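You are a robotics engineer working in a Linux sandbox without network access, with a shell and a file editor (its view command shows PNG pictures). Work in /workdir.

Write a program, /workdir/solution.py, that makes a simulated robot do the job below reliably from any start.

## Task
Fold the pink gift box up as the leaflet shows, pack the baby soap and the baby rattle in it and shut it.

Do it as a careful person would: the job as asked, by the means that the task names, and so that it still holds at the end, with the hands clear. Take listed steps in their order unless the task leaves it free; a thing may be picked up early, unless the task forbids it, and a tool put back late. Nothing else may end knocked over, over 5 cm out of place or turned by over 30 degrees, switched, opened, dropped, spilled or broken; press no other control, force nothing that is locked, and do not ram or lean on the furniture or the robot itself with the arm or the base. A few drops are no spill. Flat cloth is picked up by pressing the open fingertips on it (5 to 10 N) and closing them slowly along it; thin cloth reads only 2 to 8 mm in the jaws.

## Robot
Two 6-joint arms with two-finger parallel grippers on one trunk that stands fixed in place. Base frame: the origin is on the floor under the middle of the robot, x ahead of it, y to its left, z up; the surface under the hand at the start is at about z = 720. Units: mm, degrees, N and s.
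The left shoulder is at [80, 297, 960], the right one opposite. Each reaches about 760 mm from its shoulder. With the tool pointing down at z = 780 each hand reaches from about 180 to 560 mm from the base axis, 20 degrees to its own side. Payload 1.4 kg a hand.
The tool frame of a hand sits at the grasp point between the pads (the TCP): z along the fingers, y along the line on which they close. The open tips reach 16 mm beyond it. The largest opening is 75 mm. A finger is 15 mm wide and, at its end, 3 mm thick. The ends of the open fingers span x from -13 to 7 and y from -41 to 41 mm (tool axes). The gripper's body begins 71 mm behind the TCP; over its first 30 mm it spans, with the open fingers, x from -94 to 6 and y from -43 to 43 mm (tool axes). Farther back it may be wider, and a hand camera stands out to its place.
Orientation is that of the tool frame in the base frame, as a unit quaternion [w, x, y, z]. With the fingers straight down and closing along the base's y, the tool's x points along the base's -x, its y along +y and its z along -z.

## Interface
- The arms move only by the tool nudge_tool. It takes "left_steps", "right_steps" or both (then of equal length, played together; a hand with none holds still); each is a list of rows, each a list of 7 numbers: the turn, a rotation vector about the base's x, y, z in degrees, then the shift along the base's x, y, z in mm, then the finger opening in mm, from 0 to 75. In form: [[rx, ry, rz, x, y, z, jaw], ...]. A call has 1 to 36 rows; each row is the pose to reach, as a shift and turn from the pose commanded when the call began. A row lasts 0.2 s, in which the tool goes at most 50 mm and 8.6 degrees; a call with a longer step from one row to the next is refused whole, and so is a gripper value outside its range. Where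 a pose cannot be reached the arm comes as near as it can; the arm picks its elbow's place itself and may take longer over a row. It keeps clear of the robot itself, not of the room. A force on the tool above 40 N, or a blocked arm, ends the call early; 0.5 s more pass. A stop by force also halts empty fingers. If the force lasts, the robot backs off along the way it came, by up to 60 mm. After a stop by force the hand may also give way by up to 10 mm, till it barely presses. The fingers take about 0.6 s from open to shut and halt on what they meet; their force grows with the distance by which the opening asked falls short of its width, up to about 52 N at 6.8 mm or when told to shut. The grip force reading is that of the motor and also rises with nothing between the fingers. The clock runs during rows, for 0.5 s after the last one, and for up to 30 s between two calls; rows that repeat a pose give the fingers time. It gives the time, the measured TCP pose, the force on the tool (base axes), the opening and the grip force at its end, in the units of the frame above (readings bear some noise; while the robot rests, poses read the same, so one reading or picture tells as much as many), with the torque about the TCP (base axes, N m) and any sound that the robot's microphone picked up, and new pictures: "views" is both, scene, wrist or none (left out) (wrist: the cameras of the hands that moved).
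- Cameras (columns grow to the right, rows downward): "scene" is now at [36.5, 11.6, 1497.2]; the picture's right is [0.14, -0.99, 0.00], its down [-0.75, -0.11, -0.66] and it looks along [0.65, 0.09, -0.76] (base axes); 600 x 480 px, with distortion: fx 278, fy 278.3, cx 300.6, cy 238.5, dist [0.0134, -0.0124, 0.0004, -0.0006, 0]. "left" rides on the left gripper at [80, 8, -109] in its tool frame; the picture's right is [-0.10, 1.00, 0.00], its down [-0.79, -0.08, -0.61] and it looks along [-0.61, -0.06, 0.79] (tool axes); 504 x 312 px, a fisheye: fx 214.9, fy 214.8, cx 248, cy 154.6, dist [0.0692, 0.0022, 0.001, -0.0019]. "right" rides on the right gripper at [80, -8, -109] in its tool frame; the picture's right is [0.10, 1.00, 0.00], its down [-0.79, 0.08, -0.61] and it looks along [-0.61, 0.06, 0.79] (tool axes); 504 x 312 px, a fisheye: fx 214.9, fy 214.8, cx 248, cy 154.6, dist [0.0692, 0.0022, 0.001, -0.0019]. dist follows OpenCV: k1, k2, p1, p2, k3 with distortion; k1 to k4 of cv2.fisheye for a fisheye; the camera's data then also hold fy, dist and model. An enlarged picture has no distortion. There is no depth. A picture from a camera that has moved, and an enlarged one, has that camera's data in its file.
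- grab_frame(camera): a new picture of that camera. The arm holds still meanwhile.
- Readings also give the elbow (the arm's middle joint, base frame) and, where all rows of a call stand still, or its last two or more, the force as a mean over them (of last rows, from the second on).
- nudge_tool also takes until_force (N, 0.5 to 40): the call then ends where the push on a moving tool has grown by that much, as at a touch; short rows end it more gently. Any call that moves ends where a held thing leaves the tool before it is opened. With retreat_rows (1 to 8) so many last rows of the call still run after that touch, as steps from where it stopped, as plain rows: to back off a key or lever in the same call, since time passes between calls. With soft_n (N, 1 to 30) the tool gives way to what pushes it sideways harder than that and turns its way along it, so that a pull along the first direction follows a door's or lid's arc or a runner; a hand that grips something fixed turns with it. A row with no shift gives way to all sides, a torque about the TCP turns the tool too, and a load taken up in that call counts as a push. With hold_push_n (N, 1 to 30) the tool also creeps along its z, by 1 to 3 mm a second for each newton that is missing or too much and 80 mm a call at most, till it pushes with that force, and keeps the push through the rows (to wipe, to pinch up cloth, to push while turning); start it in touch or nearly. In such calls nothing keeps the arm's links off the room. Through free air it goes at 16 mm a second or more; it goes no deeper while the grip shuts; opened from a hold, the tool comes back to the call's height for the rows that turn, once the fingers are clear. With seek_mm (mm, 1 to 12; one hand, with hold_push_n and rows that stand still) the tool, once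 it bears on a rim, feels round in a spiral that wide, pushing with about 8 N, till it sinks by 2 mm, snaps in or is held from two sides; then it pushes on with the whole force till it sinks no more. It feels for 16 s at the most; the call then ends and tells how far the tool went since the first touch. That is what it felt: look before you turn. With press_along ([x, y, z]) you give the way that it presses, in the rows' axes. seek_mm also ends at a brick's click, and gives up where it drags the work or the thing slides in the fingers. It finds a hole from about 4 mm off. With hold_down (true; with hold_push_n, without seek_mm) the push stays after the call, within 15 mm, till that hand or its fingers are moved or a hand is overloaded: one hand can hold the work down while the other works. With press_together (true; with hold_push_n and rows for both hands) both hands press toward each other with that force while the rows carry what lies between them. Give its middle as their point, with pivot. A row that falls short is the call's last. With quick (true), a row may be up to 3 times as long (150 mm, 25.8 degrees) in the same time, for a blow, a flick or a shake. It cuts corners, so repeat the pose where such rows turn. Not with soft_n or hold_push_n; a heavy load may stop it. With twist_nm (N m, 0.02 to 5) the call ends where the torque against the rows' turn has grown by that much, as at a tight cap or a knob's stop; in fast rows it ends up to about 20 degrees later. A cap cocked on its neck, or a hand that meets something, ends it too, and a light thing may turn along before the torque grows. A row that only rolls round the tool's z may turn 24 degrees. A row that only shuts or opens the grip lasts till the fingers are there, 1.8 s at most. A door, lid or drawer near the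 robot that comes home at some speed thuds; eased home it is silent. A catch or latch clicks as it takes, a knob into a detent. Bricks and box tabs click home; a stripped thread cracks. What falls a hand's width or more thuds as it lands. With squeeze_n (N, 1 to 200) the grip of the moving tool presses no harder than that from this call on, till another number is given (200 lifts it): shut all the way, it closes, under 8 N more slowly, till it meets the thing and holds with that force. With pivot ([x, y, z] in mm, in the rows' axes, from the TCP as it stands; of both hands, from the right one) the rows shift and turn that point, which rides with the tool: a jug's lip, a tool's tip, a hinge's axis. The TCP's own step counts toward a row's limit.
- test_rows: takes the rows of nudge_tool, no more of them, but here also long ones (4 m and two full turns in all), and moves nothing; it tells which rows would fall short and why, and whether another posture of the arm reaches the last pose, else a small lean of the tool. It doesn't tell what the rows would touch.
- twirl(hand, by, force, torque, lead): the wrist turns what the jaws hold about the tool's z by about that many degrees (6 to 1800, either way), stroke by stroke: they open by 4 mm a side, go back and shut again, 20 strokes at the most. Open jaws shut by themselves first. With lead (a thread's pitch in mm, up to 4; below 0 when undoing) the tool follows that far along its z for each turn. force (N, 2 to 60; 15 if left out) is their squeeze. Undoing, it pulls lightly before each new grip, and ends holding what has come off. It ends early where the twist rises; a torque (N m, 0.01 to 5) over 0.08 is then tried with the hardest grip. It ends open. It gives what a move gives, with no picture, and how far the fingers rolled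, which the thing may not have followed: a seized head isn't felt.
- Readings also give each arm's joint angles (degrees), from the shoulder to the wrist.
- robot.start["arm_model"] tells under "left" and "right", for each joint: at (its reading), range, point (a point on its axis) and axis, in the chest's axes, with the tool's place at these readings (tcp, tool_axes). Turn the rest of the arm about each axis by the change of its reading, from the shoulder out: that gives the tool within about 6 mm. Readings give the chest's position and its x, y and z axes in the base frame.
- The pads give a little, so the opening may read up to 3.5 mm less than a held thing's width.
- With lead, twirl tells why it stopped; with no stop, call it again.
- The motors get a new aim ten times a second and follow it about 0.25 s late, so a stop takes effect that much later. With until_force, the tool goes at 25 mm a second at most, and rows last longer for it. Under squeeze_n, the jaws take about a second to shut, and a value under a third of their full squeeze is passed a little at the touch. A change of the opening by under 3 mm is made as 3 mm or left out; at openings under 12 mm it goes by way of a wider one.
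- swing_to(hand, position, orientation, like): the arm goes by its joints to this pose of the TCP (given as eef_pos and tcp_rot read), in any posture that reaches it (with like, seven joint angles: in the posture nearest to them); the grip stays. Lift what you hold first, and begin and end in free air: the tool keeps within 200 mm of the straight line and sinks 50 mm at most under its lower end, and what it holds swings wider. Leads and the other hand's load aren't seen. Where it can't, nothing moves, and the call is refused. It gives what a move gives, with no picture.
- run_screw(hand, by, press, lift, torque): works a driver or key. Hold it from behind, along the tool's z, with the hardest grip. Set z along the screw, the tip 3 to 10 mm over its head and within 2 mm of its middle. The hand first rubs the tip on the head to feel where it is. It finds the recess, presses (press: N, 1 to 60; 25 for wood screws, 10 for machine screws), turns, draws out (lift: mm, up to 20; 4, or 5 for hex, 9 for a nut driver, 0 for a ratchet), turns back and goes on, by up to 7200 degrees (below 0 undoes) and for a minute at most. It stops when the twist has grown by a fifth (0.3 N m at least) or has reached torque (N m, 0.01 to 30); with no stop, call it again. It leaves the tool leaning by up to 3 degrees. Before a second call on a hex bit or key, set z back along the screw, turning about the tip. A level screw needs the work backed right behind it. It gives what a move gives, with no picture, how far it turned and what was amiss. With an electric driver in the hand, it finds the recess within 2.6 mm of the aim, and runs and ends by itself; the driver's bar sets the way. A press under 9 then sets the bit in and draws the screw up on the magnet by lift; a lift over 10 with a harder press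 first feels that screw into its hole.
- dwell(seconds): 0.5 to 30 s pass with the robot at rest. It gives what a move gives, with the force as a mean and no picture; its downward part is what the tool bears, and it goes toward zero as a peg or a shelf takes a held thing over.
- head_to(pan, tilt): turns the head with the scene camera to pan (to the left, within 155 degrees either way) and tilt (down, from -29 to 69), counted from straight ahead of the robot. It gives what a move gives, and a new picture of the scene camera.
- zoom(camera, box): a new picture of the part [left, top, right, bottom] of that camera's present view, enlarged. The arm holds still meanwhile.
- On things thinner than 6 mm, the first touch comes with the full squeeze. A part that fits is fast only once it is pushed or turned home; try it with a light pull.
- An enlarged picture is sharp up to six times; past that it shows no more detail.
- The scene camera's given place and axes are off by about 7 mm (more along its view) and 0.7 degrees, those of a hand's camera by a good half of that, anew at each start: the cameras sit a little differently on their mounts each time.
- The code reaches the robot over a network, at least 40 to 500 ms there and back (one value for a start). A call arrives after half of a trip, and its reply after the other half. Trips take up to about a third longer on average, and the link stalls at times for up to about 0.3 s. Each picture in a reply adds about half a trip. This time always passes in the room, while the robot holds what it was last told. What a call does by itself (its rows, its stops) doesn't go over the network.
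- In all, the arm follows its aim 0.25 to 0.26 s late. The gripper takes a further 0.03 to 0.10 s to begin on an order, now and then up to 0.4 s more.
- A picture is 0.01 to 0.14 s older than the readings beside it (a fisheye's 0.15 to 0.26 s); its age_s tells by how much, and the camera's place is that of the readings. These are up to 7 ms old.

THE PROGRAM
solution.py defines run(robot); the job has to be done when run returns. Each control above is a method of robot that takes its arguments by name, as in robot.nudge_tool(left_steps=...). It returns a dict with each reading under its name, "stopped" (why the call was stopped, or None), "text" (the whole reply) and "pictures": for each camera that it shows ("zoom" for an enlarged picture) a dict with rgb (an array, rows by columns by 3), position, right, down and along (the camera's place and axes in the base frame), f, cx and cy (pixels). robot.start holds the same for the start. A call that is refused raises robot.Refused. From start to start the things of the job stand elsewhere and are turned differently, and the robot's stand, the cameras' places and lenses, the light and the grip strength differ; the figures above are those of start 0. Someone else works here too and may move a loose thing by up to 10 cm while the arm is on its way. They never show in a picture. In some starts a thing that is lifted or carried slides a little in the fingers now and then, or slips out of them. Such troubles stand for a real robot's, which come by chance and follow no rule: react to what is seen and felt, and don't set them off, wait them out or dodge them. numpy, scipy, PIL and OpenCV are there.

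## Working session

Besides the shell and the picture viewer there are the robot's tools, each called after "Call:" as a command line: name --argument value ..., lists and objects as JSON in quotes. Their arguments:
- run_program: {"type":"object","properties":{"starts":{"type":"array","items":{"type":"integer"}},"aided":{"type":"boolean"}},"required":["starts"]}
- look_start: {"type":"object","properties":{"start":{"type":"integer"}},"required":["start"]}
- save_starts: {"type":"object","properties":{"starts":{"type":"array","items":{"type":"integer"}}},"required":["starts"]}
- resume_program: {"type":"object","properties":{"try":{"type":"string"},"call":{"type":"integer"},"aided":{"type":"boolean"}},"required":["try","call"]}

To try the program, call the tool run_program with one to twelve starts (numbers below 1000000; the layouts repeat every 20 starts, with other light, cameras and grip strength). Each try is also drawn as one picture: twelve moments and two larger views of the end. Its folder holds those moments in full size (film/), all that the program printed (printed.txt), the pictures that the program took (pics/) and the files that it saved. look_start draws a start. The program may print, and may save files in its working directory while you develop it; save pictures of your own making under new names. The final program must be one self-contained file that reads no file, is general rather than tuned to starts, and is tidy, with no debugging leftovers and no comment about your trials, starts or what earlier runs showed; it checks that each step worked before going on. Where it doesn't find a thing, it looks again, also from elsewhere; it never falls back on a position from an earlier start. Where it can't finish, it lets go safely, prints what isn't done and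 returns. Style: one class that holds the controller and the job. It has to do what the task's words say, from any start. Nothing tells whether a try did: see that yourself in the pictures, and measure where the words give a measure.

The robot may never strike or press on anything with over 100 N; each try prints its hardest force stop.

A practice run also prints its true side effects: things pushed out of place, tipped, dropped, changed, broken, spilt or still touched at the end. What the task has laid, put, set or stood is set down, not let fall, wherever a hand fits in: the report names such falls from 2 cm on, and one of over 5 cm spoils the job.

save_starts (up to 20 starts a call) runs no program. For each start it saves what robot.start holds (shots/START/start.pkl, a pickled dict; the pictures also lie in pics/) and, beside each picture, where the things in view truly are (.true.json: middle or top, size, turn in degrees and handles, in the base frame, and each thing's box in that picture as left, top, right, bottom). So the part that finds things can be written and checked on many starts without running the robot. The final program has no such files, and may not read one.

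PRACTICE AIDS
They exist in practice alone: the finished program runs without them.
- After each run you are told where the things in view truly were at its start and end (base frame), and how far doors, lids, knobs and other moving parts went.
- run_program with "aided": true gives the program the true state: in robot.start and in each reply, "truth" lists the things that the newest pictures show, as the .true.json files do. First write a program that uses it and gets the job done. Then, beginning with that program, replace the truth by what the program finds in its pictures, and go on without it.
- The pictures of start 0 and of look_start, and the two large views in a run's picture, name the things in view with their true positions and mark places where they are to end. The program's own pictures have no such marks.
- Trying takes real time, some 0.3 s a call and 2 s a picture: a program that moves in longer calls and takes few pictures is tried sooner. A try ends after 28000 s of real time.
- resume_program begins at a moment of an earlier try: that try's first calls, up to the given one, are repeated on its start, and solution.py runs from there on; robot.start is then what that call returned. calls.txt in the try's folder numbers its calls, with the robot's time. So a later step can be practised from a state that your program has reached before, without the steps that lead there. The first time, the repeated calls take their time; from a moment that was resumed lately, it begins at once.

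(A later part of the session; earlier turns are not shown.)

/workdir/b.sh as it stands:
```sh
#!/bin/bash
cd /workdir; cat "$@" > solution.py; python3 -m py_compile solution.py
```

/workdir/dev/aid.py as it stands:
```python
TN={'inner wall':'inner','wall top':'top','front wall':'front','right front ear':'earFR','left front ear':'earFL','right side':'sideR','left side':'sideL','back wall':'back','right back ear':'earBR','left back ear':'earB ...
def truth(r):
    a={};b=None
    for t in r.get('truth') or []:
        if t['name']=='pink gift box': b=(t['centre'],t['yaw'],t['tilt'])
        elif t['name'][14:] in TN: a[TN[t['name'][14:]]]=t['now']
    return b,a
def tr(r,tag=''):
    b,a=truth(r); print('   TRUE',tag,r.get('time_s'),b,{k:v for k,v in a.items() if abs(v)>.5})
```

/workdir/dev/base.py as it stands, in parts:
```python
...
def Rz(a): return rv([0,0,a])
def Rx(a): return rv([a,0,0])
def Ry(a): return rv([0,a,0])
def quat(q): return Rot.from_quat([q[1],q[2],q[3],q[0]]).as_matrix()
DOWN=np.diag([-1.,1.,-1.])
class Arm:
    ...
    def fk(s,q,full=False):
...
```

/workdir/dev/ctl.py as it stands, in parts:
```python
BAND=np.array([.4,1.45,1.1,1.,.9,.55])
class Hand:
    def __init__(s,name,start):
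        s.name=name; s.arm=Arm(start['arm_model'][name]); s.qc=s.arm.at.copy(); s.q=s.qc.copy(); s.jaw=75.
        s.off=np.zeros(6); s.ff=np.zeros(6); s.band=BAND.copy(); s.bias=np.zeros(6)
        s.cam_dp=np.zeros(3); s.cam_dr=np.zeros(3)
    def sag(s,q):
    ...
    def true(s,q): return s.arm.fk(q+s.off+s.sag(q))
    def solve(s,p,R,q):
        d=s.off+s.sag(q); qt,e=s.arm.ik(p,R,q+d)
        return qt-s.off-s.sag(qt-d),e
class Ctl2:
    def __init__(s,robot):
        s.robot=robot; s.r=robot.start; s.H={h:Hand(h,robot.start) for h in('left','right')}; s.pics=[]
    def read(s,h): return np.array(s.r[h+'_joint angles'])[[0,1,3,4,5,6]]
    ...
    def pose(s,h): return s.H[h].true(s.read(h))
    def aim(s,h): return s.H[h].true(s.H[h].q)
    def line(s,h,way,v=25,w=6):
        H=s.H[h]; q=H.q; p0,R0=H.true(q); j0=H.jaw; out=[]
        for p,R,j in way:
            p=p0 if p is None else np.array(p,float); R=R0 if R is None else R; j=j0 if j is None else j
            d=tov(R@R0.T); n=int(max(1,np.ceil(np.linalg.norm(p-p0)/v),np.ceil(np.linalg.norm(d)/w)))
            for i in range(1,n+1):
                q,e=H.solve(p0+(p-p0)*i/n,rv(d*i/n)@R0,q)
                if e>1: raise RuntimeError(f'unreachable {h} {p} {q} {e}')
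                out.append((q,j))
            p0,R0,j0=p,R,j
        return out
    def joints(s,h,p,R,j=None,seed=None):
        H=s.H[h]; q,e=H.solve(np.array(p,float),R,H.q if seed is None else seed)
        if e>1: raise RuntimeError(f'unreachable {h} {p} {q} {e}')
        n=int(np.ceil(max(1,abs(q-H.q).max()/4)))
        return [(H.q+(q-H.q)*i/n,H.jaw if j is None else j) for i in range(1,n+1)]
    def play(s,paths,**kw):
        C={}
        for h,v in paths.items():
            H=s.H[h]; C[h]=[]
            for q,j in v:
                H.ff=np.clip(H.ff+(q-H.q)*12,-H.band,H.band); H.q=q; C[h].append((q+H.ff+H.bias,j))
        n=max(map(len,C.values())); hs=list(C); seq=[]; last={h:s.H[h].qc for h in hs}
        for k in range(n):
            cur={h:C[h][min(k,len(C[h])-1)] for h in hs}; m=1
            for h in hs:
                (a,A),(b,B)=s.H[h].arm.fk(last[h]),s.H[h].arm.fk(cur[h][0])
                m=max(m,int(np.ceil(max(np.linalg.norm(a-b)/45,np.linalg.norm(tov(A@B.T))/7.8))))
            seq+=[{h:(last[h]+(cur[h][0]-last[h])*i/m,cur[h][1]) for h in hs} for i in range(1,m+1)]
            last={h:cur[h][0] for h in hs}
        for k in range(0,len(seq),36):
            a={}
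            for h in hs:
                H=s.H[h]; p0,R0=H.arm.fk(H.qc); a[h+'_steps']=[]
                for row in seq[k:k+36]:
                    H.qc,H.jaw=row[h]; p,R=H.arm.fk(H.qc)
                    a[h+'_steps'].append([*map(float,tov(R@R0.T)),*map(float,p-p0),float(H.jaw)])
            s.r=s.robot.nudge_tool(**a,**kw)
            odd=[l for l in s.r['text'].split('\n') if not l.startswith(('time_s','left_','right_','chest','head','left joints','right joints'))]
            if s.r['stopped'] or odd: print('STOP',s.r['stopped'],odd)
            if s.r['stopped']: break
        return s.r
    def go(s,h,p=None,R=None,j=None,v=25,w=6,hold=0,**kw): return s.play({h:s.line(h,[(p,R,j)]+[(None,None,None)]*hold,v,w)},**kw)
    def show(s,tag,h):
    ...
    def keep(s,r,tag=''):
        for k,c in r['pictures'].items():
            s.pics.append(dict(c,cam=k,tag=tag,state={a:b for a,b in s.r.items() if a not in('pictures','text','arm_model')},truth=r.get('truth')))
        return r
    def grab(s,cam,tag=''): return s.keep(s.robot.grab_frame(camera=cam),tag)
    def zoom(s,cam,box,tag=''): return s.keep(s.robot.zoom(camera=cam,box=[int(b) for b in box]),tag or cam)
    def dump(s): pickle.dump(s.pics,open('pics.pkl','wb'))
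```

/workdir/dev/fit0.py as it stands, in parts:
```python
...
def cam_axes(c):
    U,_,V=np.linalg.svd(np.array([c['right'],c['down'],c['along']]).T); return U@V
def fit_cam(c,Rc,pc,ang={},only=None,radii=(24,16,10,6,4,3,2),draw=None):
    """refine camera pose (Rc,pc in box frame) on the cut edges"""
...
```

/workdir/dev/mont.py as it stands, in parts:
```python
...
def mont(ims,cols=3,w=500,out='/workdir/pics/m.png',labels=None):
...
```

View /workdir/pics/m.png

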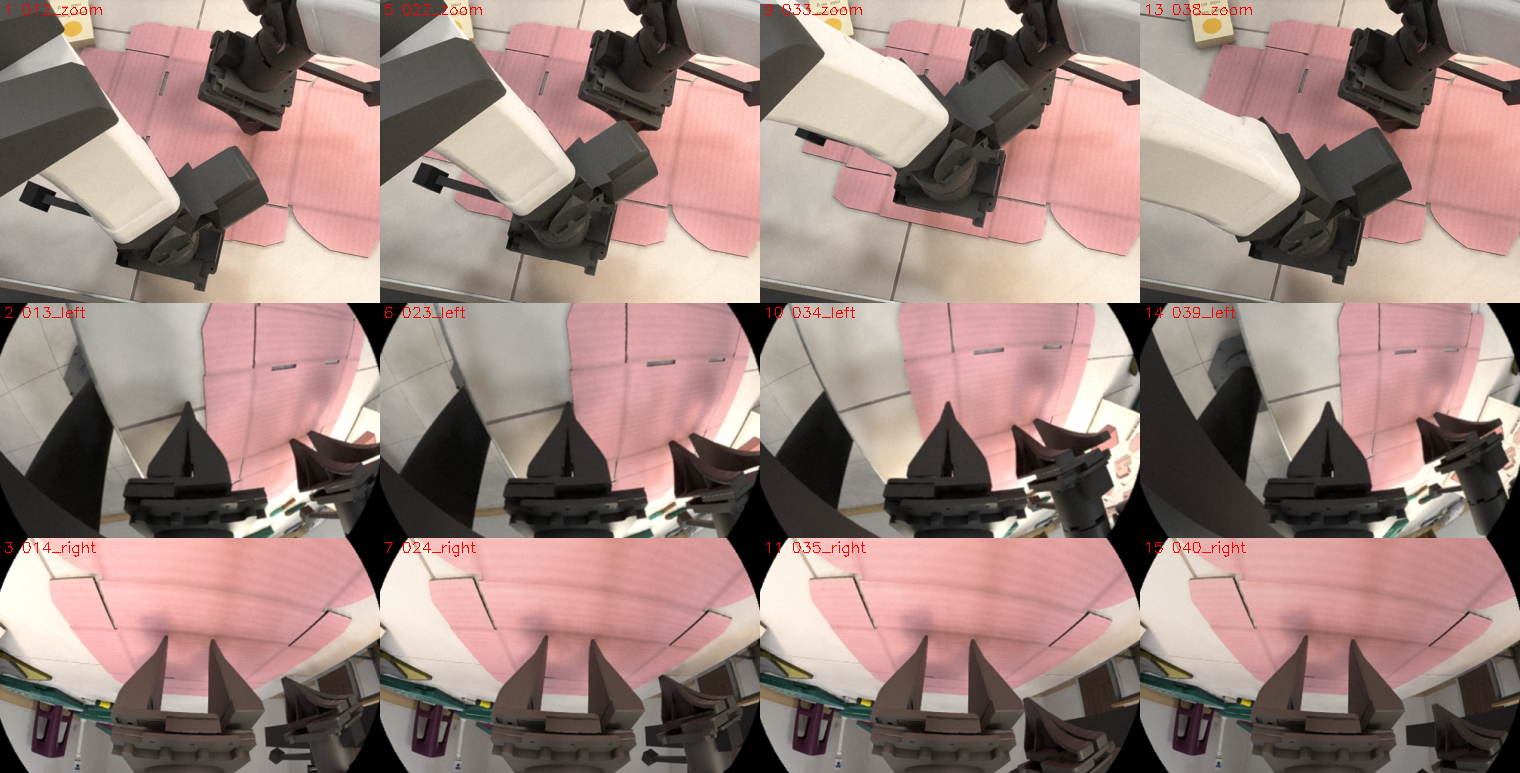

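```bash
cd /workdir; python3 - <<'E'
s=open('dev/ctl.py').read()
s=s.replace("            odd=[","            s.log.append((copy.deepcopy({h:(H.q,H.qc) for h,H in s.H.items()}),{a:b for a,b in s.r.items() if a not in('pictures',)}))\n            odd=[")
s=s.replace("s.pics=[]","s.pics=[]; s.log=[]").replace("BAND=","import copy\nBAND=",1)
s=s.replace("def dump(s): ","def dump(s): pickle.dump(s.log,open('log.pkl','wb')); ")
open('dev/ctl.py','w').write(s)
E
cat > dev/e4.py <<'E'
def run(robot):
    s=Ctl2(robot)
    s.H['left'].off=np.array([-0.07,-1.38,1.19,-1.22,0.04,0.15]); s.H['right'].off=np.array([1.23,-1.0,1.2,-2.15,2.56,0])
    Rb,tb=Rz(178.1),np.array([429,115,720.])
    W=lambda x,y,z:Rb@[x,y,z]+tb
    s.keep(robot.head_to(pan=10,tilt=60)); c=s.pics[-1]
    def snap():
        s.zoom('left',[130,90,280,183]); s.grab('scene')
    RR=Rx(25)@Rz(90)@DOWN; RL=Ry(-20)@Rz(-92)@DOWN
    tipR=lambda P,R:P-R@[0,0,16]
    tip=lambda P,R:P-R@[0,-37.5,16]
    s.play({'left':s.joints('left',tip(W(155,-30,60),RL),RL,75),'right':s.joints('right',W(-20,55,120),RR,40)})
    s.go('right',tipR(W(-20,55,10),RR),v=15)
    s.go('right',tipR(W(-20,55,-20),RR),v=4); s.show('','right')
    def show(tag):
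        p,R=s.pose('left'); b,a=truth(s.r); print(tag,'tip',(p+R@[0,-37.5,16]-tb)@Rb,'F',s.r['left_ft_force'],b[0][:2],a.get('sideR'))
    s.go('left',tip(W(160,-30,10),RL),v=15); show('')
    for x,z in ((155,5),(150,2),(147,0),(143,0),(139,0),(134,0),(128,0),(122,0),(116,0)): s.go('left',tip(W(x,-30,z),RL),v=2); show((x,z))
    snap()
    for x,z in ((115,2),(114,4),(113,6),(112,8),(111,11),(110,14),(109,18),(108,22),(105,28)): s.go('left',tip(W(x,-30,z),RL),v=2); show((x,z))
    snap()
    s.go('left',tip(W(160,-30,40),RL),v=10); tr(s.r)
    s.r=robot.dwell(seconds=10); tr(s.r)
    s.dump()
E
./b.sh dev/base.py dev/ctl.py dev/aid.py dev/e4.py
```

```text
(no output)
```

Call:
run_program --starts '[0]' --aided true

```text
start 0: the program ran to its end; ended at 48 s after 29 calls; force stops 0; side effects: gift box is still touched; picture: runs/009_start0/film.png
truly, at the start (base frame, mm): pink gift box middle [429.0, 115.0, 721.0], turned 178.0 degrees; baby soap middle [547.0, 313.0, 729.0], turned 113.0 degrees; pink gift box inside top [429.0, 113.0, 723.0], turned 178.0 degrees; baby rattle middle [533.0, -309.0, 729.0], turned 130.0 degrees; pink gift box inner wall middle [434.0, 268.0, 721.0], turned to -0.0 degrees (shut 90.0, open 0.0); pink gift box wall top middle [433.0, 238.0, 721.0], turned to -0.0 degrees (shut 90.0, open 0.0); pink gift box front wall middle [432.0, 208.0, 721.0], turned to -0.0 degrees (shut 90.0, open 0.0); pink gift box right front ear middle [319.0, 211.0, 721.0], turned to -0.0 degrees (shut 90.0, open 0.0); pink gift box left front ear middle [545.0, 204.0, 721.0], turned to -0.0 degrees (shut 90.0, open 0.0); pink gift box right side middle [316.0, 119.0, 721.0], turned to -0.0 degrees (shut 90.0, open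 0.0); pink gift box left side middle [542.0, 112.0, 721.0], turned to -0.0 degrees (shut 90.0, open 0.0); pink gift box back wall middle [426.0, 22.0, 721.0], turned to -0.0 degrees (shut 90.0, open 0.0); pink gift box right back ear middle [313.0, 26.0, 721.0], turned to 0.0 degrees (shut 90.0, open 0.0); pink gift box left back ear middle [539.0, 19.0, 721.0], turned to 0.0 degrees (shut 90.0, open 0.0); pink gift box lid middle [423.0, -66.0, 721.0], turned to -0.0 degrees (shut 90.0, open 0.0); pink gift box right lid wing middle [321.0, -66.0, 721.0], turned to 0.0 degrees (shut 90.0, open 0.0)
truly, at the end (base frame, mm): pink gift box middle [435.0, 119.0, 721.0], turned 177.0 degrees; baby soap middle [555.0, 317.0, 729.0], turned 115.0 degrees; pink gift box inside top [435.0, 118.0, 723.0], turned 177.0 degrees; baby rattle middle [533.0, -309.0, 729.0], turned 130.0 degrees; pink gift box back wall middle [431.0, 26.0, 721.0], turned to 0.0 degrees (shut 90.0, open 0.0); pink gift box right side middle [322.0, 125.0, 722.0], turned to 0.0 degrees (shut 90.0, open 0.0); pink gift box right front ear middle [327.0, 217.0, 722.0], turned to 0.0 degrees (shut 90.0, open 0.0); pink gift box left back ear middle [544.0, 22.0, 722.0], turned to 0.0 degrees (shut 90.0, open 0.0); pink gift box left side middle [548.0, 114.0, 722.0], turned to 0.0 degrees (shut 90.0, open 0.0); pink gift box lid middle [427.0, -62.0, 722.0], turned to -0.0 degrees (shut 90.0, open 0.0); pink gift box right back ear middle [318.0, 32.0, 722.0], turned to 0.0 degrees (shut 90.0, open 0.0); pink gift box left lid wing middle [528.0, -70.0, 722.0], turned to 0.0 degrees (shut 90.0, open 0.0); pink gift box front wall middle [440.0, 212.0, 722.0], turned to 0.0 degrees (shut 90.0, open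 0.0); pink gift box right lid wing middle [325.0, -60.0, 722.0], turned to 0.0 degrees (shut 90.0, open 0.0); pink gift box wall top middle [441.0, 242.0, 722.0], turned to -0.0 degrees (shut 90.0, open 0.0); pink gift box left front ear middle [552.0, 207.0, 722.0], turned to -0.0 degrees (shut 90.0, open 0.0)
truly, parts that move: pink gift box inner wall turns from 90 (shut) to 0 (open) degrees: -0 at the start, -0 to -0 on the way, -0 at the end; pink gift box wall top turns from 90 (shut) to 0 (open) degrees: -0 at the start, -0 to -0 on the way, -0 at the end; pink gift box front wall turns from 90 (shut) to 0 (open) degrees: -0 at the start, -0 to -0 on the way, 0 at the end; pink gift box right front ear turns from 90 (shut) to 0 (open) degrees: -0 at the start, -0 to -0 on the way, 0 at the end; pink gift box left front ear turns from 90 (shut) to 0 (open) degrees: -0 at the start, -0 to -0 on the way, -0 at the end; pink gift box right side turns from 90 (shut) to 0 (open) degrees: -0 at the start, -0 to 0.1 on the way, 0 at the end; pink gift box left side turns from 90 (shut) to 0 (open) degrees: -0 at the start, -0 to -0 on the way, 0 at the end; pink gift box back wall turns from 90 (shut) to 0 (open) degrees: -0 at the start, -0 to -0 on the way, 0 at the end
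 r t 10.0 p [445.5  52.3 737.6] dp [-1.6 -0.3 23.1] dq [-0.1 -2.9  0.1  3.  -0.7  0. ] F [-7.0, -5.4, 12.2] 
 tip [166.7 -36.9   7.2] F [1.1, -0.5, 2.0] [429.0, 115.0] 0.0
(155, 5) tip [155.1 -29.6   3.3] F [-3.2, 2.1, 2.1] [429.0, 115.0] 0.0
(150, 2) tip [152.3 -29.    2.3] F [-5.4, 3.0, 6.3] [429.0, 115.0] 0.0
(147, 0) tip [152.1 -28.9   2.3] F [-5.9, 1.4, 9.7] [429.0, 115.0] 0.0
(143, 0) tip [152.7 -30.    1.9] F [-6.3, 0.7, 9.4] [429.0, 116.0] 0.0
(139, 0) tip [152.6 -30.2   1.7] F [-7.2, -0.5, 11.1] [429.0, 116.0] 0.0
(134, 0) tip [151.7 -29.6   1.7] F [-8.2, 0.0, 13.2] [429.0, 116.0] 0.0
(128, 0) tip [151.8 -29.9   1.4] F [-8.1, -0.8, 13.1] [429.0, 116.0] 0.0
(122, 0) tip [151.6 -30.1   1.2] F [-11.1, -0.7, 13.7] [429.0, 116.0] 0.0
(116, 0) tip [151.2 -30.2   1.3] F [-10.8, -1.8, 15.0] [429.0, 116.0] 0.0
(115, 2) tip [134.  -31.5   3.4] F [-3.8, -0.3, -0.8] [433.0, 118.0] 0.1
(114, 4) tip [133.2 -31.1   3.9] F [-3.8, 0.3, -0.8] [434.0, 118.0] 0.1
(113, 6) tip [132.8 -31.6   3.9] F [-4.2, 0.3, -0.9] [434.0, 118.0] 0.1
(112, 8) tip [132.2 -31.9   4.2] F [-4.3, 0.6, -2.0] [434.0, 118.0] 0.1
(111, 11) tip [119.8 -29.3   9.7] F [0.6, -0.5, -2.3] [435.0, 119.0] -0.0
(110, 14) tip [114.2 -26.6  13.5] F [-1.3, 0.4, -3.1] [435.0, 119.0] -0.0
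(109, 18) tip [111.4 -25.4  16.7] F [-0.6, -0.3, -3.6] [435.0, 119.0] -0.0
(108, 22) tip [110.7 -25.6  21.7] F [-1.9, 0.5, -3.3] [435.0, 119.0] 0.0
(105, 28) tip [107.7 -26.3  27.7] F [-0.5, 0.8, -3.5] [435.0, 119.0] 0.0
   TRUE  37.3 ([435.0, 119.0, 721.0], 177.0, 0) {}
   TRUE  47.9 ([435.0, 119.0, 721.0], 177.0, 0) {}
```

```bash
cd /workdir; cat > dev/t7.py <<'E'
for f in ('base','ctl'): exec(open(f'dev/{f}.py').read())
np.set_printoptions(precision=2)
L=pickle.load(open('runs/009_start0/log.pkl','rb')); st=pickle.load(open('shots/0/start.pkl','rb'))
X=[];Y=[]
for C,r in L:
    for h in C:
        A=Arm(st['arm_model'][h]); q=np.array(r[h+'_joint angles'])[[0,1,3,4,5,6]]; p,R,P,Ax=A.fk(q,True)
        t=np.cross(Ax,p-P)@r[h+'_ft_force']/1000+Ax@r[h+'_wrist_torque']
        X.append(np.radians(q-C[h][1])); Y.append(t)
X=np.array(X);Y=np.array(Y)
for j in range(6):
    k=np.polyfit(X[:,j],Y[:,j],1); print(j,k,np.std(Y[:,j]-np.polyval(k,X[:,j])),np.degrees(X[:,j]).std())
for C,r in L[-22:-2:2]:
    print(np.array(r['left_joint angles'])[[0,1,3,4,5,6]]-C['left'][1],r['left_eef_pos'],r['left_ft_force'])
E
python3 dev/t7.py; python3 dev/mont.py l 2 600 1::2
```

```text
0 [43.42  0.13] 0.35989680630066323 0.4540888281393103
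1 [52.64 -0.12] 0.6871370037095438 2.265836691029014
2 [54.25  0.32] 0.3897835899894822 0.9926632764034163
3 [19.92  0.1 ] 0.5650894653857952 1.6163515700507247
4 [ 8.51 -0.2 ] 0.1523663648656858 1.0231777629468313
5 [8.64 0.11] 0.11099659804895322 0.548224749044014
[-0.28  1.   -0.85  0.92 -0.98  0.47] [305.3, 146.7, 807.6] [2.5, -2.6, -0.7]
[-0.44 -1.02 -0.6   1.89 -0.97 -0.68] [294.6, 153.6, 752.3] [1.1, -0.5, 2.0]
[ 0.65 -1.6   1.07  1.48  0.59  0.8 ] [308.4, 146.2, 747.5] [-5.4, 3.0, 6.3]
[ 0.84 -2.09  0.83  1.86 -0.46  0.99] [309.4, 146.4, 746.2] [-6.3, 0.7, 9.4]
[ 1.07 -2.21  0.72  3.6  -1.75  1.41] [310.6, 146.6, 745.2] [-8.2, 0.0, 13.2]
[ 1.41 -2.33  0.81  5.81 -3.25  2.05] [312.1, 146.9, 743.6] [-11.1, -0.7, 13.7]
[ 0.47  0.62  0.87  3.91 -2.22  1.5 ] [329.1, 148.1, 747.0] [-3.8, -0.3, -0.8]
[ 0.61  1.16  1.32  2.77 -2.16  1.34] [330.2, 148.5, 747.3] [-4.2, 0.3, -0.9]
[ 0.25  1.48  0.72  1.2  -1.2   0.97] [342.5, 145.3, 754.0] [0.6, -0.5, -2.3]
[ 0.38  1.58  0.8  -0.72 -0.74  0.8 ] [350.2, 141.3, 762.2] [-0.6, -0.3, -3.6]
/workdir/runs/009_start0 5
```

View /workdir/pics/m.png

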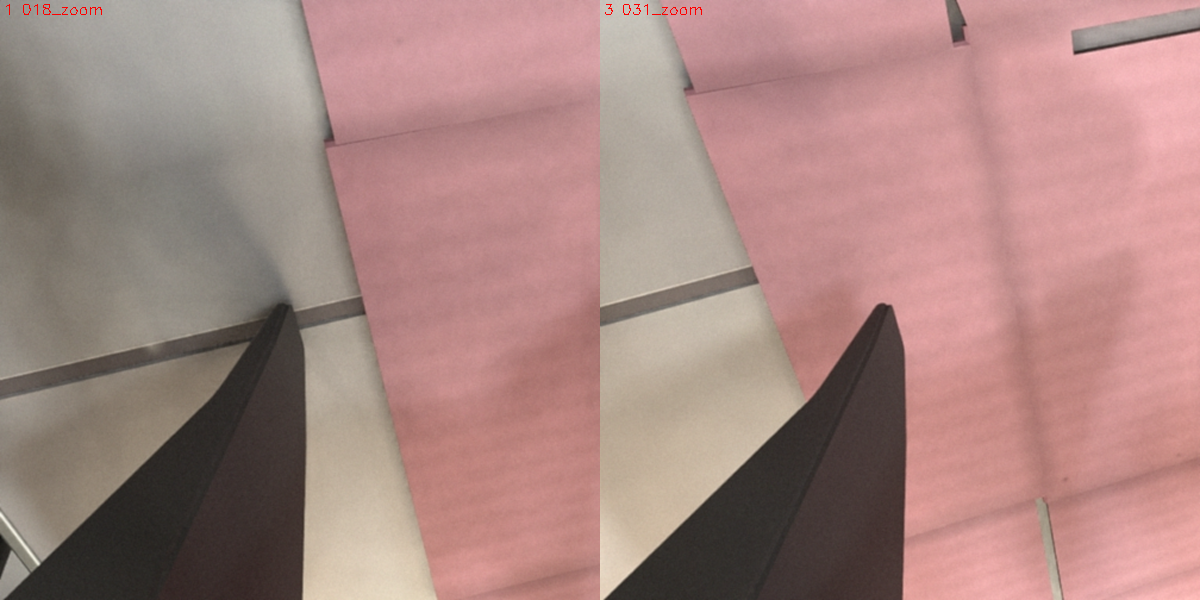

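```bash
cd /workdir; cat > dev/t7.py <<'E'
for f in ('base','ctl'): exec(open(f'dev/{f}.py').read())
np.set_printoptions(precision=2)
L=pickle.load(open('runs/009_start0/log.pkl','rb')); st=pickle.load(open('shots/0/start.pkl','rb'))
X=[];Y=[]
for C,r in L:
    for h in C:
        A=Arm(st['arm_model'][h]); q=np.array(r[h+'_joint angles'])[[0,1,3,4,5,6]]; p,R,P,Ax=A.fk(q,True)
        Jt=np.c_[np.cross(Ax,p-P)/1000,Ax]
        X.append(np.linalg.inv(Jt)*np.radians(q-C[h][1])); Y.append(np.r_[r[h+'_ft_force'],r[h+'_wrist_torque']])
X=np.array(X);Y=np.array(Y)
for sl in (slice(0,3),slice(3,6)):
    k=np.linalg.lstsq(X[:,sl].reshape(-1,6),Y[:,sl].ravel(),rcond=None)[0]; print(k,(X[:,sl]@k-Y[:,sl]).std(0))
for i in range(2,50,5): print(Y[i],X[i]@[80,80,80,10,10,10])
E
python3 dev/t7.py
```

```text
[ 72.34  53.59  30.71  16.03 -38.76  -9.89] [1.57 1.46 1.57]
[-15.11   2.93   0.04   1.79   3.5    3.  ] [0.06 0.11 0.04]
[ 2.5  -2.6  -0.7  -0.05  0.06  0.06] [ 6.97 -6.55 -2.17  1.54  1.69  0.93]
[-7.3  -5.4  12.6  -0.13 -0.15 -0.01] [-11.63  -7.95  14.05   0.86  -2.1   -0.61]
[-5.9   1.4   9.7  -0.1   0.32  0.06] [-11.89   5.32  13.31  -1.57  -1.31  -0.72]
[-6.9  -6.3  12.6  -0.13 -0.14 -0.02] [-10.02  -7.13  13.79   0.67  -1.73  -0.5 ]
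[-11.1   -0.7   13.7   -0.15   0.57   0.12] [-13.     1.28  15.68  -1.09  -0.76  -0.31]
[-6.1  -3.9  12.2  -0.12  0.01 -0.1 ] [-7.84 -5.83 13.32  0.43 -1.27 -0.38]
[-4.3   0.6  -2.   -0.1   0.05  0.08] [-4.92 -0.38 -6.44  0.08 -0.75 -0.03]
[-5.1  -5.2  11.2  -0.1   0.04  0.03] [-6.52 -4.87 12.97  0.24 -0.98 -0.3 ]
[-0.5   0.8  -3.5  -0.08 -0.01  0.04] [-1.44 -1.03 -7.35  0.22 -0.73  0.05]Traceback (most recent call last):
  File "/workdir/dev/t7.py", line 13, in <module>
    for i in range(2,50,5): print(Y[i],X[i]@[80,80,80,10,10,10])
                                  ~^^^
IndexError: index 47 is out of bounds for axis 0 with size 46
```

```bash
cd /workdir
sed -i 's/^TH=2.8/TH=3.0/' dev/model.py
python3 - <<'E'
s=open('dev/ctl.py').read()
s=s.replace("s.cam_dp=np.zeros(3);","s.F=np.zeros(3); s.at=np.array([0,0,16.]); s.cam_dp=np.zeros(3);")
s=s.replace("def line(s,h,way,v=25,w=6):\n        H=s.H[h]; q=H.q; p0,R0=H.true(q); j0=H.jaw; out=[]\n        for p,R,j in way:","def line(s,h,way,v=25,w=6):\n        H=s.H[h]; q=H.q; p0,R0=H.true(q); j0=H.jaw; out=[]; F0=H.F\n        for p,R,j,*F in way:\n            F=np.array(F[0],float) if F and F[0] is not None else F0")
s=s.replace("np.ceil(np.linalg.norm(d)/w)))","np.ceil(np.linalg.norm(d)/w),np.ceil(np.linalg.norm(F-F0)/1.5)))")
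s=s.replace("out.append((q,j))\n            p0,R0,j0=p,R,j","out.append((q,j,F0+(F-F0)*i/n))\n            p0,R0,j0,F0=p,R,j,F")
s=s.replace("H.jaw if j is None else j) for","H.jaw if j is None else j,np.zeros(3)) for")
s=s.replace("for q,j in v:","for q,j,F in v:\n                H.F=F; p,R,P,A=H.arm.fk(q,True); dq=np.degrees(np.cross(A,p+R@H.at-P)@F/1000/STIFF)")
s=s.replace("(q+H.ff+H.bias,j)","(q+H.ff+H.bias+dq,j)")
s=s.replace("def go(s,h,p=None,R=None,j=None,v=25,w=6,hold=0,**kw): return s.play({h:s.line(h,[(p,R,j)]","def go(s,h,p=None,R=None,j=None,F=None,v=25,w=6,hold=0,**kw): return s.play({h:s.line(h,[(p,R,j,F)]")
s=s.replace("BAND=","STIFF=np.array([80,80,80,10,10,10.])\nBAND=",1)
open('dev/ctl.py','w').write(s)
E
cat > dev/tips.py <<'E'
def find_tips(c):
    """ends of the two open fingers in an enlarged hand picture"""
    V=cv2.GaussianBlur(c['rgb'].max(2).astype(np.float32),(0,0),.8); h,w=V.shape; out=[]
    lo=np.percentile(V,5); hi=np.percentile(V[:h//4],50)
    n,lab,st,_=cv2.connectedComponentsWithStats(cv2.morphologyEx((V<(lo+hi)/2).astype(np.uint8),cv2.MORPH_OPEN,np.ones((3,3),np.uint8)))
    for k in np.argsort(-st[1:,4])[:2]+1:
        ys,xs=np.nonzero(lab==k); top=ys.min(); m=ys<=top+c['f']/150
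        out.append((xs[m].mean(),top-.5+(1-min(1,(ys==top).sum()/max(1,(ys==top+1).sum())))))
    return np.array(sorted(out))
def ray(c,uv):
    d=np.c_[(uv[:,0]-c['cx'])/c['f'],(uv[:,1]-c['cy'])/c['f'],np.ones(len(uv))]
    return d/np.linalg.norm(d,axis=1)[:,None]
def mount(c,p,R,opening=74.9):
    Rm=R.T@cam_axes(c); d=ray(c,find_tips(c))@Rm.T
    T=np.array([[6.3,-opening/2-1,15.3],[6.3,opening/2+1,15.3]])
    A=[np.eye(3)-np.outer(x,x) for x in d]
    return Rm,np.linalg.solve(A[0]+A[1],A[0]@T[0]+A[1]@T[1]),R.T@(c['position']-p)
E
cat > dev/e4.py <<'E'
def run(robot):
    s=Ctl2(robot)
    s.H['left'].off=np.array([-0.07,-1.38,1.19,-1.22,0.04,0.15]); s.H['right'].off=np.array([1.23,-1.0,1.2,-2.15,2.56,0])
    Rb,tb=Rz(178.1),np.array([429,115,720.])
    W=lambda x,y,z:Rb@[x,y,z]+tb
    s.keep(robot.head_to(pan=10,tilt=60)); c=s.pics[-1]
    def snap():
        s.zoom('left',[160,105,250,161])
    RR=Rx(15)@Rz(90)@DOWN; RL=Ry(-12)@Rz(-92)@DOWN
    tipR=lambda P,R:P-R@[0,0,16]
    s.H['left'].at=np.array([0,-37.5,16])
    tip=lambda P,R:P-R@[0,-37.5,16]+corr
    corr=np.zeros(3)
    s.play({'left':s.joints('left',tip(W(155,-30,60),RL),RL,75),'right':s.joints('right',W(-20,55,120),RR,60)})
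    s.go('right',tipR(W(-20,55,12),RR),v=15)
    s.go('right',tipR(W(-20,55,3),RR),v=4); s.go('right',F=[0,0,-14]); s.show('','right')
    s.zoom('left',[170,100,330,200]); Rm,pm,p0=mount(s.pics[-1],np.array(s.r['left_eef_pos']),quat(s.r['left_tcp_rot'])); print('mount',pm,p0)
    def look():
        s.r=robot.dwell(seconds=.5); s.grab('left'); c=s.pics[-1]; p,R=s.pose('left')
        Rc,pc,i=fit_cam(c,Rb.T@R@Rm,Rb.T@(p+R@pm-tb),only=['base','sideL','earFR','earFL','front','top','inner','sideR'],radii=(12,8,5,3,2))
        t=Rc@Rm.T@([0,-37.5,16]-pm)+pc; print('   seen tip',t,i['n']); return Rb@t+tb-(p+R@[0,-37.5,16])
    def show(tag):
        p,R=s.pose('left'); b,a=truth(s.r); print(tag,'tip',(p+R@[0,-37.5,16]-corr-tb)@Rb,'F',s.r['left_ft_force'],b[0][:2],a.get('sideR'))
    s.go('left',tip(W(144,-30,25),RL),v=15);s.go('left',tip(W(144,-30,8),RL),v=4); show('')
    corr=-look()
    for z in (5,2,0): s.go('left',tip(W(144,-30,z),RL),v=2); show(z)
    look()
    for F in (1.5,3,4.5,6): s.go('left',F=[F,0,0]); show(F)
    look(); snap()
    for x,z in ((143,1),(142,2),(141,3),(140,5),(139,8),(138,12),(137,16)): s.go('left',tip(W(x,-30,z),RL),v=1); show((x,z))
    snap()
    s.go('left',tip(W(160,-30,40),RL),F=[0,0,0],v=10); tr(s.r)
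    s.dump()
E
./b.sh dev/base.py dev/ctl.py dev/aid.py dev/model.py dev/fit0.py dev/tips.py dev/e4.py
```

```text
(no output)
```

Call:
run_program --starts '[0]' --aided true

```text
start 0: the program ran to its end; ended at 38 s after 31 calls; force stops 0; side effects: gift box is still touched; picture: runs/010_start0/film.png
truly, at the start (base frame, mm): pink gift box middle [429.0, 115.0, 721.0], turned 178.0 degrees; baby soap middle [547.0, 313.0, 729.0], turned 113.0 degrees; pink gift box inside top [429.0, 113.0, 723.0], turned 178.0 degrees; baby rattle middle [533.0, -309.0, 729.0], turned 130.0 degrees; pink gift box inner wall middle [434.0, 268.0, 721.0], turned to -0.0 degrees (shut 90.0, open 0.0); pink gift box wall top middle [433.0, 238.0, 721.0], turned to -0.0 degrees (shut 90.0, open 0.0); pink gift box front wall middle [432.0, 208.0, 721.0], turned to -0.0 degrees (shut 90.0, open 0.0); pink gift box right front ear middle [319.0, 211.0, 721.0], turned to -0.0 degrees (shut 90.0, open 0.0); pink gift box left front ear middle [545.0, 204.0, 721.0], turned to -0.0 degrees (shut 90.0, open 0.0); pink gift box right side middle [316.0, 119.0, 721.0], turned to -0.0 degrees (shut 90.0, open 0.0); pink gift box left side middle [542.0, 112.0, 721.0], turned to -0.0 degrees (shut 90.0, open 0.0); pink gift box back wall middle [426.0, 22.0, 721.0], turned to -0.0 degrees (shut 90.0, open 0.0); pink gift box right back ear middle [313.0, 26.0, 721.0], turned to 0.0 degrees (shut 90.0, open 0.0); pink gift box left back ear middle [539.0, 19.0, 721.0], turned to 0.0 degrees (shut 90.0, open 0.0); pink gift box lid middle [423.0, -66.0, 721.0], turned to -0.0 degrees (shut 90.0, open 0.0); pink gift box right lid wing middle [321.0,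 -66.0, 721.0], turned to 0.0 degrees (shut 90.0, open 0.0)
truly, at the end (base frame, mm): pink gift box middle [432.0, 115.0, 721.0], turned 178.0 degrees; baby soap middle [550.0, 314.0, 729.0], turned 115.0 degrees; pink gift box inside top [431.0, 113.0, 723.0], turned 178.0 degrees; baby rattle middle [533.0, -309.0, 729.0], turned 130.0 degrees; pink gift box back wall middle [428.0, 22.0, 721.0], turned to 0.0 degrees (shut 90.0, open 0.0); pink gift box right side middle [318.0, 120.0, 722.0], turned to 0.0 degrees (shut 90.0, open 0.0); pink gift box right front ear middle [322.0, 212.0, 722.0], turned to 0.0 degrees (shut 90.0, open 0.0); pink gift box left back ear middle [541.0, 18.0, 722.0], turned to 0.0 degrees (shut 90.0, open 0.0); pink gift box left side middle [545.0, 110.0, 722.0], turned to 0.0 degrees (shut 90.0, open 0.0); pink gift box lid middle [424.0, -66.0, 722.0], turned to -0.0 degrees (shut 90.0, open 0.0); pink gift box right back ear middle [315.0, 27.0, 722.0], turned to 0.0 degrees (shut 90.0, open 0.0); pink gift box left lid wing middle [526.0, -73.0, 722.0], turned to 0.0 degrees (shut 90.0, open 0.0); pink gift box front wall middle [435.0, 208.0, 722.0], turned to 0.0 degrees (shut 90.0, open 0.0); pink gift box wall top middle [437.0, 238.0, 722.0], turned to -0.0 degrees (shut 90.0, open 0.0); pink gift box right lid wing middle [322.0, -65.0, 722.0], turned to 0.0 degrees (shut 90.0, open 0.0); pink gift box left front ear middle [548.0, 203.0, 722.0], turned to 0.0 degrees (shut 90.0, open 0.0)
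truly, parts that move: pink gift box inner wall turns from 90 (shut) to 0 (open) degrees: -0 at the start, -0 to -0 on the way, -0 at the end; pink gift box wall top turns from 90 (shut) to 0 (open) degrees: -0 at the start, -0 to -0 on the way, -0 at the end; pink gift box front wall turns from 90 (shut) to 0 (open) degrees: -0 at the start, -0 to -0 on the way, 0 at the end; pink gift box right front ear turns from 90 (shut) to 0 (open) degrees: -0 at the start, -0 to -0 on the way, 0 at the end; pink gift box left front ear turns from 90 (shut) to 0 (open) degrees: -0 at the start, -0 to -0 on the way, 0 at the end; pink gift box right side turns from 90 (shut) to 0 (open) degrees: -0 at the start, -0 to 0.6 on the way, 0 at the end; pink gift box left side turns from 90 (shut) to 0 (open) degrees: -0 at the start, -0 to -0 on the way, 0 at the end; pink gift box back wall turns from 90 (shut) to 0 (open) degrees: -0 at the start, -0 to -0 on the way, 0 at the end
 r t 11.8 p [443.9  53.2 736.1] dp [-3.3 -2.  -2.4] dq [ 0.  -0.2  0.9 -0.1 -0.1 -0.1] F [-3.4, -0.2, 17.2] 
mount [  82.3    6.5 -109.9] [  79.8    8.8 -109.4]
 tip [147.7 -32.6   4.7] F [-0.2, -0.7, 1.7] [429.0, 115.0] 0.0
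   seen tip [147.2 -33.7   6.7] 156
5 tip [150.1 -33.5   3.7] F [-1.7, 2.7, 5.4] [429.0, 115.0] 0.0
2 tip [150.  -33.6   3.8] F [-1.4, 2.5, 9.6] [429.0, 115.0] 0.0
0 tip [150.2 -34.    3.4] F [0.1, 0.3, 10.9] [429.0, 115.0] 0.0
   seen tip [149.2 -35.1   4.1] 156
1.5 tip [149.6 -34.    3.5] F [-3.8, 2.2, 11.3] [429.0, 115.0] 0.0
3 tip [148.9 -35.1   3.5] F [-3.3, 1.5, 11.1] [429.0, 115.0] 0.0
4.5 tip [148.4 -34.9   3.6] F [-4.8, 1.7, 10.6] [429.0, 115.0] 0.0
6 tip [147.6 -34.8   3.8] F [-6.6, 2.1, 11.4] [429.0, 115.0] 0.0
   seen tip [149.1 -35.1   4.2] 155
(143, 1) tip [136.4 -31.7   5.4] F [-9.0, 3.7, -0.1] [430.0, 115.0] 0.3
(142, 2) tip [135.5 -31.1   6.6] F [-8.8, 2.2, -0.4] [430.0, 115.0] 0.6
(141, 3) tip [135.2 -30.4   7.3] F [-7.3, 1.5, -0.3] [431.0, 115.0] 0.6
(140, 5) tip [135.2 -30.4   7.3] F [-6.5, 2.1, -1.0] [431.0, 115.0] 0.6
STOP None ['left hand out of reach, approached as far as the arm can: row 4 (row 4: the arm would meet the other arm; short by 3.0 mm and 0.0 degrees)']
(139, 8) tip [134.3 -30.4   7.5] F [-6.3, 1.1, -0.8] [431.0, 115.0] 0.6
STOP None ['left hand out of reach, approached as far as the arm can: row 4 (row 4: the arm would meet the other arm; short by 3.0 mm and 0.0 degrees)']
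(138, 12) tip [110.  -18.2  12.3] F [-1.5, -0.5, -2.0] [431.0, 115.0] 0.0
STOP None ['left hand out of reach, approached as far as the arm can: row 4 (row 4: the arm would meet the other arm; short by 3.0 mm and 0.0 degrees)']
(137, 16) tip [110.  -18.2  12.3] F [-1.9, -1.2, -1.3] [431.0, 115.0] 0.0
   TRUE  37.6 ([432.0, 115.0, 721.0], 178.0, 0) {}
```

```bash
cd /workdir; cat > dev/t8.py <<'E'
for f in ('base','ctl','model','fit0','tips'): exec(open(f'dev/{f}.py').read())
import sys; sys.path.insert(0,'dev'); from mont import mont
PP=pickle.load(open('runs/010_start0/pics.pkl','rb'))
ims=[]
for c in PP:
    if c['cam']=='zoom':
        im=c['rgb'][...,::-1].copy(); im=(255*(im/255.)**.7).astype(np.uint8)
        if not ims:
            for u in find_tips(c): cv2.circle(im,(int(u[0]),int(u[1])),2,(0,255,0),-1)
            print(c['f'],c['cx'],c['cy'],find_tips(c))
        ims.append(im)
mont(ims,3,500)
E
python3 dev/t8.py
```

```text
640.0 245.1 266.7 [[ 84.1 208. ]
 [420.8 181.8]]
```

View /workdir/pics/m.png

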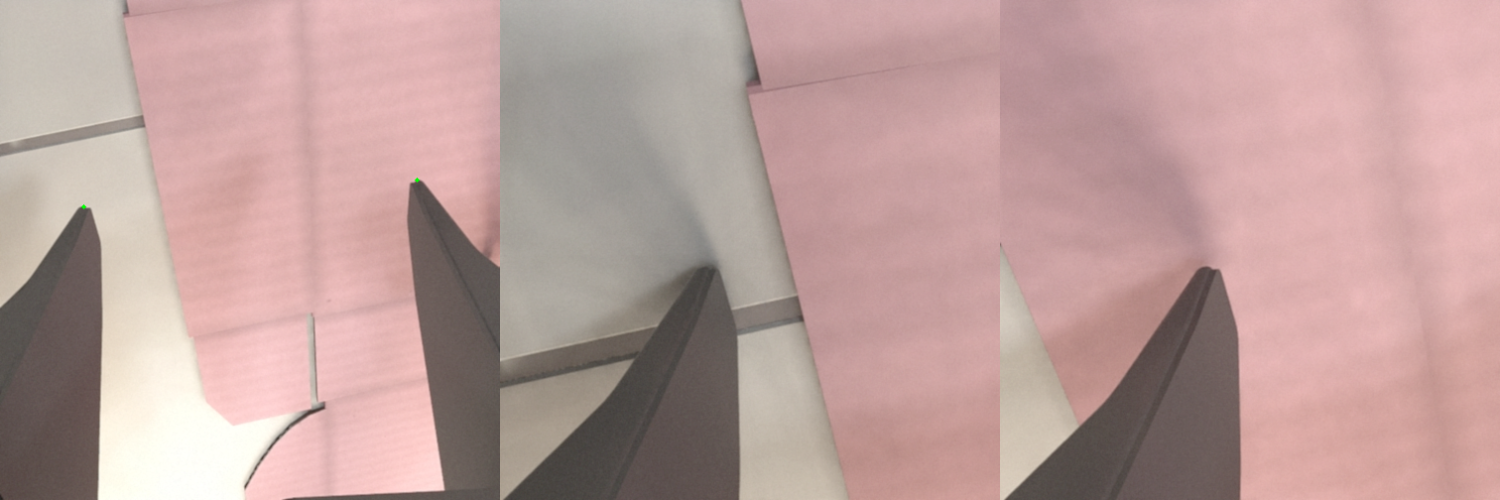

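```bash
cd /workdir
sed -i 's/-opening\/2-1,/-opening\/2-2.15,/; s/6.3,opening\/2+1,/6.3,opening\/2+2.15,/' dev/tips.py
cat > dev/e4.py <<'E'
def run(robot):
    s=Ctl2(robot)
    s.H['left'].off=np.array([-0.07,-1.38,1.19,-1.22,0.04,0.15]); s.H['right'].off=np.array([1.23,-1.0,1.2,-2.15,2.56,0])
    Rb,tb=Rz(178.1),np.array([429,115,720.])
    W=lambda x,y,z:Rb@[x,y,z]+tb
    s.keep(robot.head_to(pan=10,tilt=60)); c=s.pics[-1]
    RR=Rx(15)@Rz(90)@DOWN; RL=Rx(-12)@Rz(-2)@DOWN
    AT=np.array([0,39.6,16])
    tipR=lambda P,R:P-R@[0,0,16]
    s.H['left'].at=AT
    tip=lambda P,R:P-R@AT+corr
    corr=np.zeros(3)
    s.play({'left':s.joints('left',tip(W(0,-190,60),RL),RL,75),'right':s.joints('right',W(0,55,120),RR,75)})
    for H in s.H.values(): H.band[:]=0
    for st,n in ((.3,14),(-.3,18),(.3,18)):
        for k in range(n): s.play({h:[(H.q+st,75,np.zeros(3))] for h,H in s.H.items()})
    s.r=robot.dwell(seconds=5); s.play({h:[(H.q,75,np.zeros(3))] for h,H in s.H.items()})
    for H in s.H.values(): H.band[:]=BAND
    s.go('right',tipR(W(0,55,12),RR),RR,v=15)
    s.go('right',tipR(W(0,55,3),RR),v=4); s.go('right',F=[0,0,-14]); s.show('','right')
    s.zoom('left',[170,100,330,200]); Rm,pm,p0=mount(s.pics[-1],np.array(s.r['left_eef_pos']),quat(s.r['left_tcp_rot'])); print('mount',pm,p0)
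    def look():
        s.r=robot.dwell(seconds=.5); s.grab('left'); c=s.pics[-1]; p,R=s.pose('left')
        Rc,pc,i=fit_cam(c,Rb.T@R@Rm,Rb.T@(p+R@pm-tb),radii=(12,8,5,3,2))
        t=Rc@Rm.T@(AT-pm)+pc; print('   seen tip',t,i['n']); return Rb@t+tb-(p+R@AT)
    def show(tag):
        p,R=s.pose('left'); b,a=truth(s.r); print(tag,'tip',(p+R@AT-corr-tb)@Rb,'F',s.r['left_ft_force'],b[0][:2],{k:v for k,v in a.items() if abs(v)>.15})
    for x,y in ((0,-181),(-110,-126)):
        s.go('left',tip(W(x,y,25),RL),RL,v=15);s.go('left',tip(W(x,y,10),RL),v=4); show('')
        corr=-look()
        for z in (3,1): s.go('left',tip(W(x,y,z),RL),v=2); show(z)
        look()
        for F in (2,4,6): s.go('left',F=[0,-F,0]); show(F)
        for z in (2,3,4,6,9,12,16): s.go('left',tip(W(x,y+3,z),RL),v=1); show((x,z))
        s.zoom('left',[260,100,350,156])
        s.go('left',tip(W(x,y-20,40),RL),F=[0,0,0],v=10); tr(s.r)
    s.dump()
E
./b.sh dev/base.py dev/ctl.py dev/aid.py dev/model.py dev/fit0.py dev/tips.py dev/e4.py
```

```text
(no output)
```

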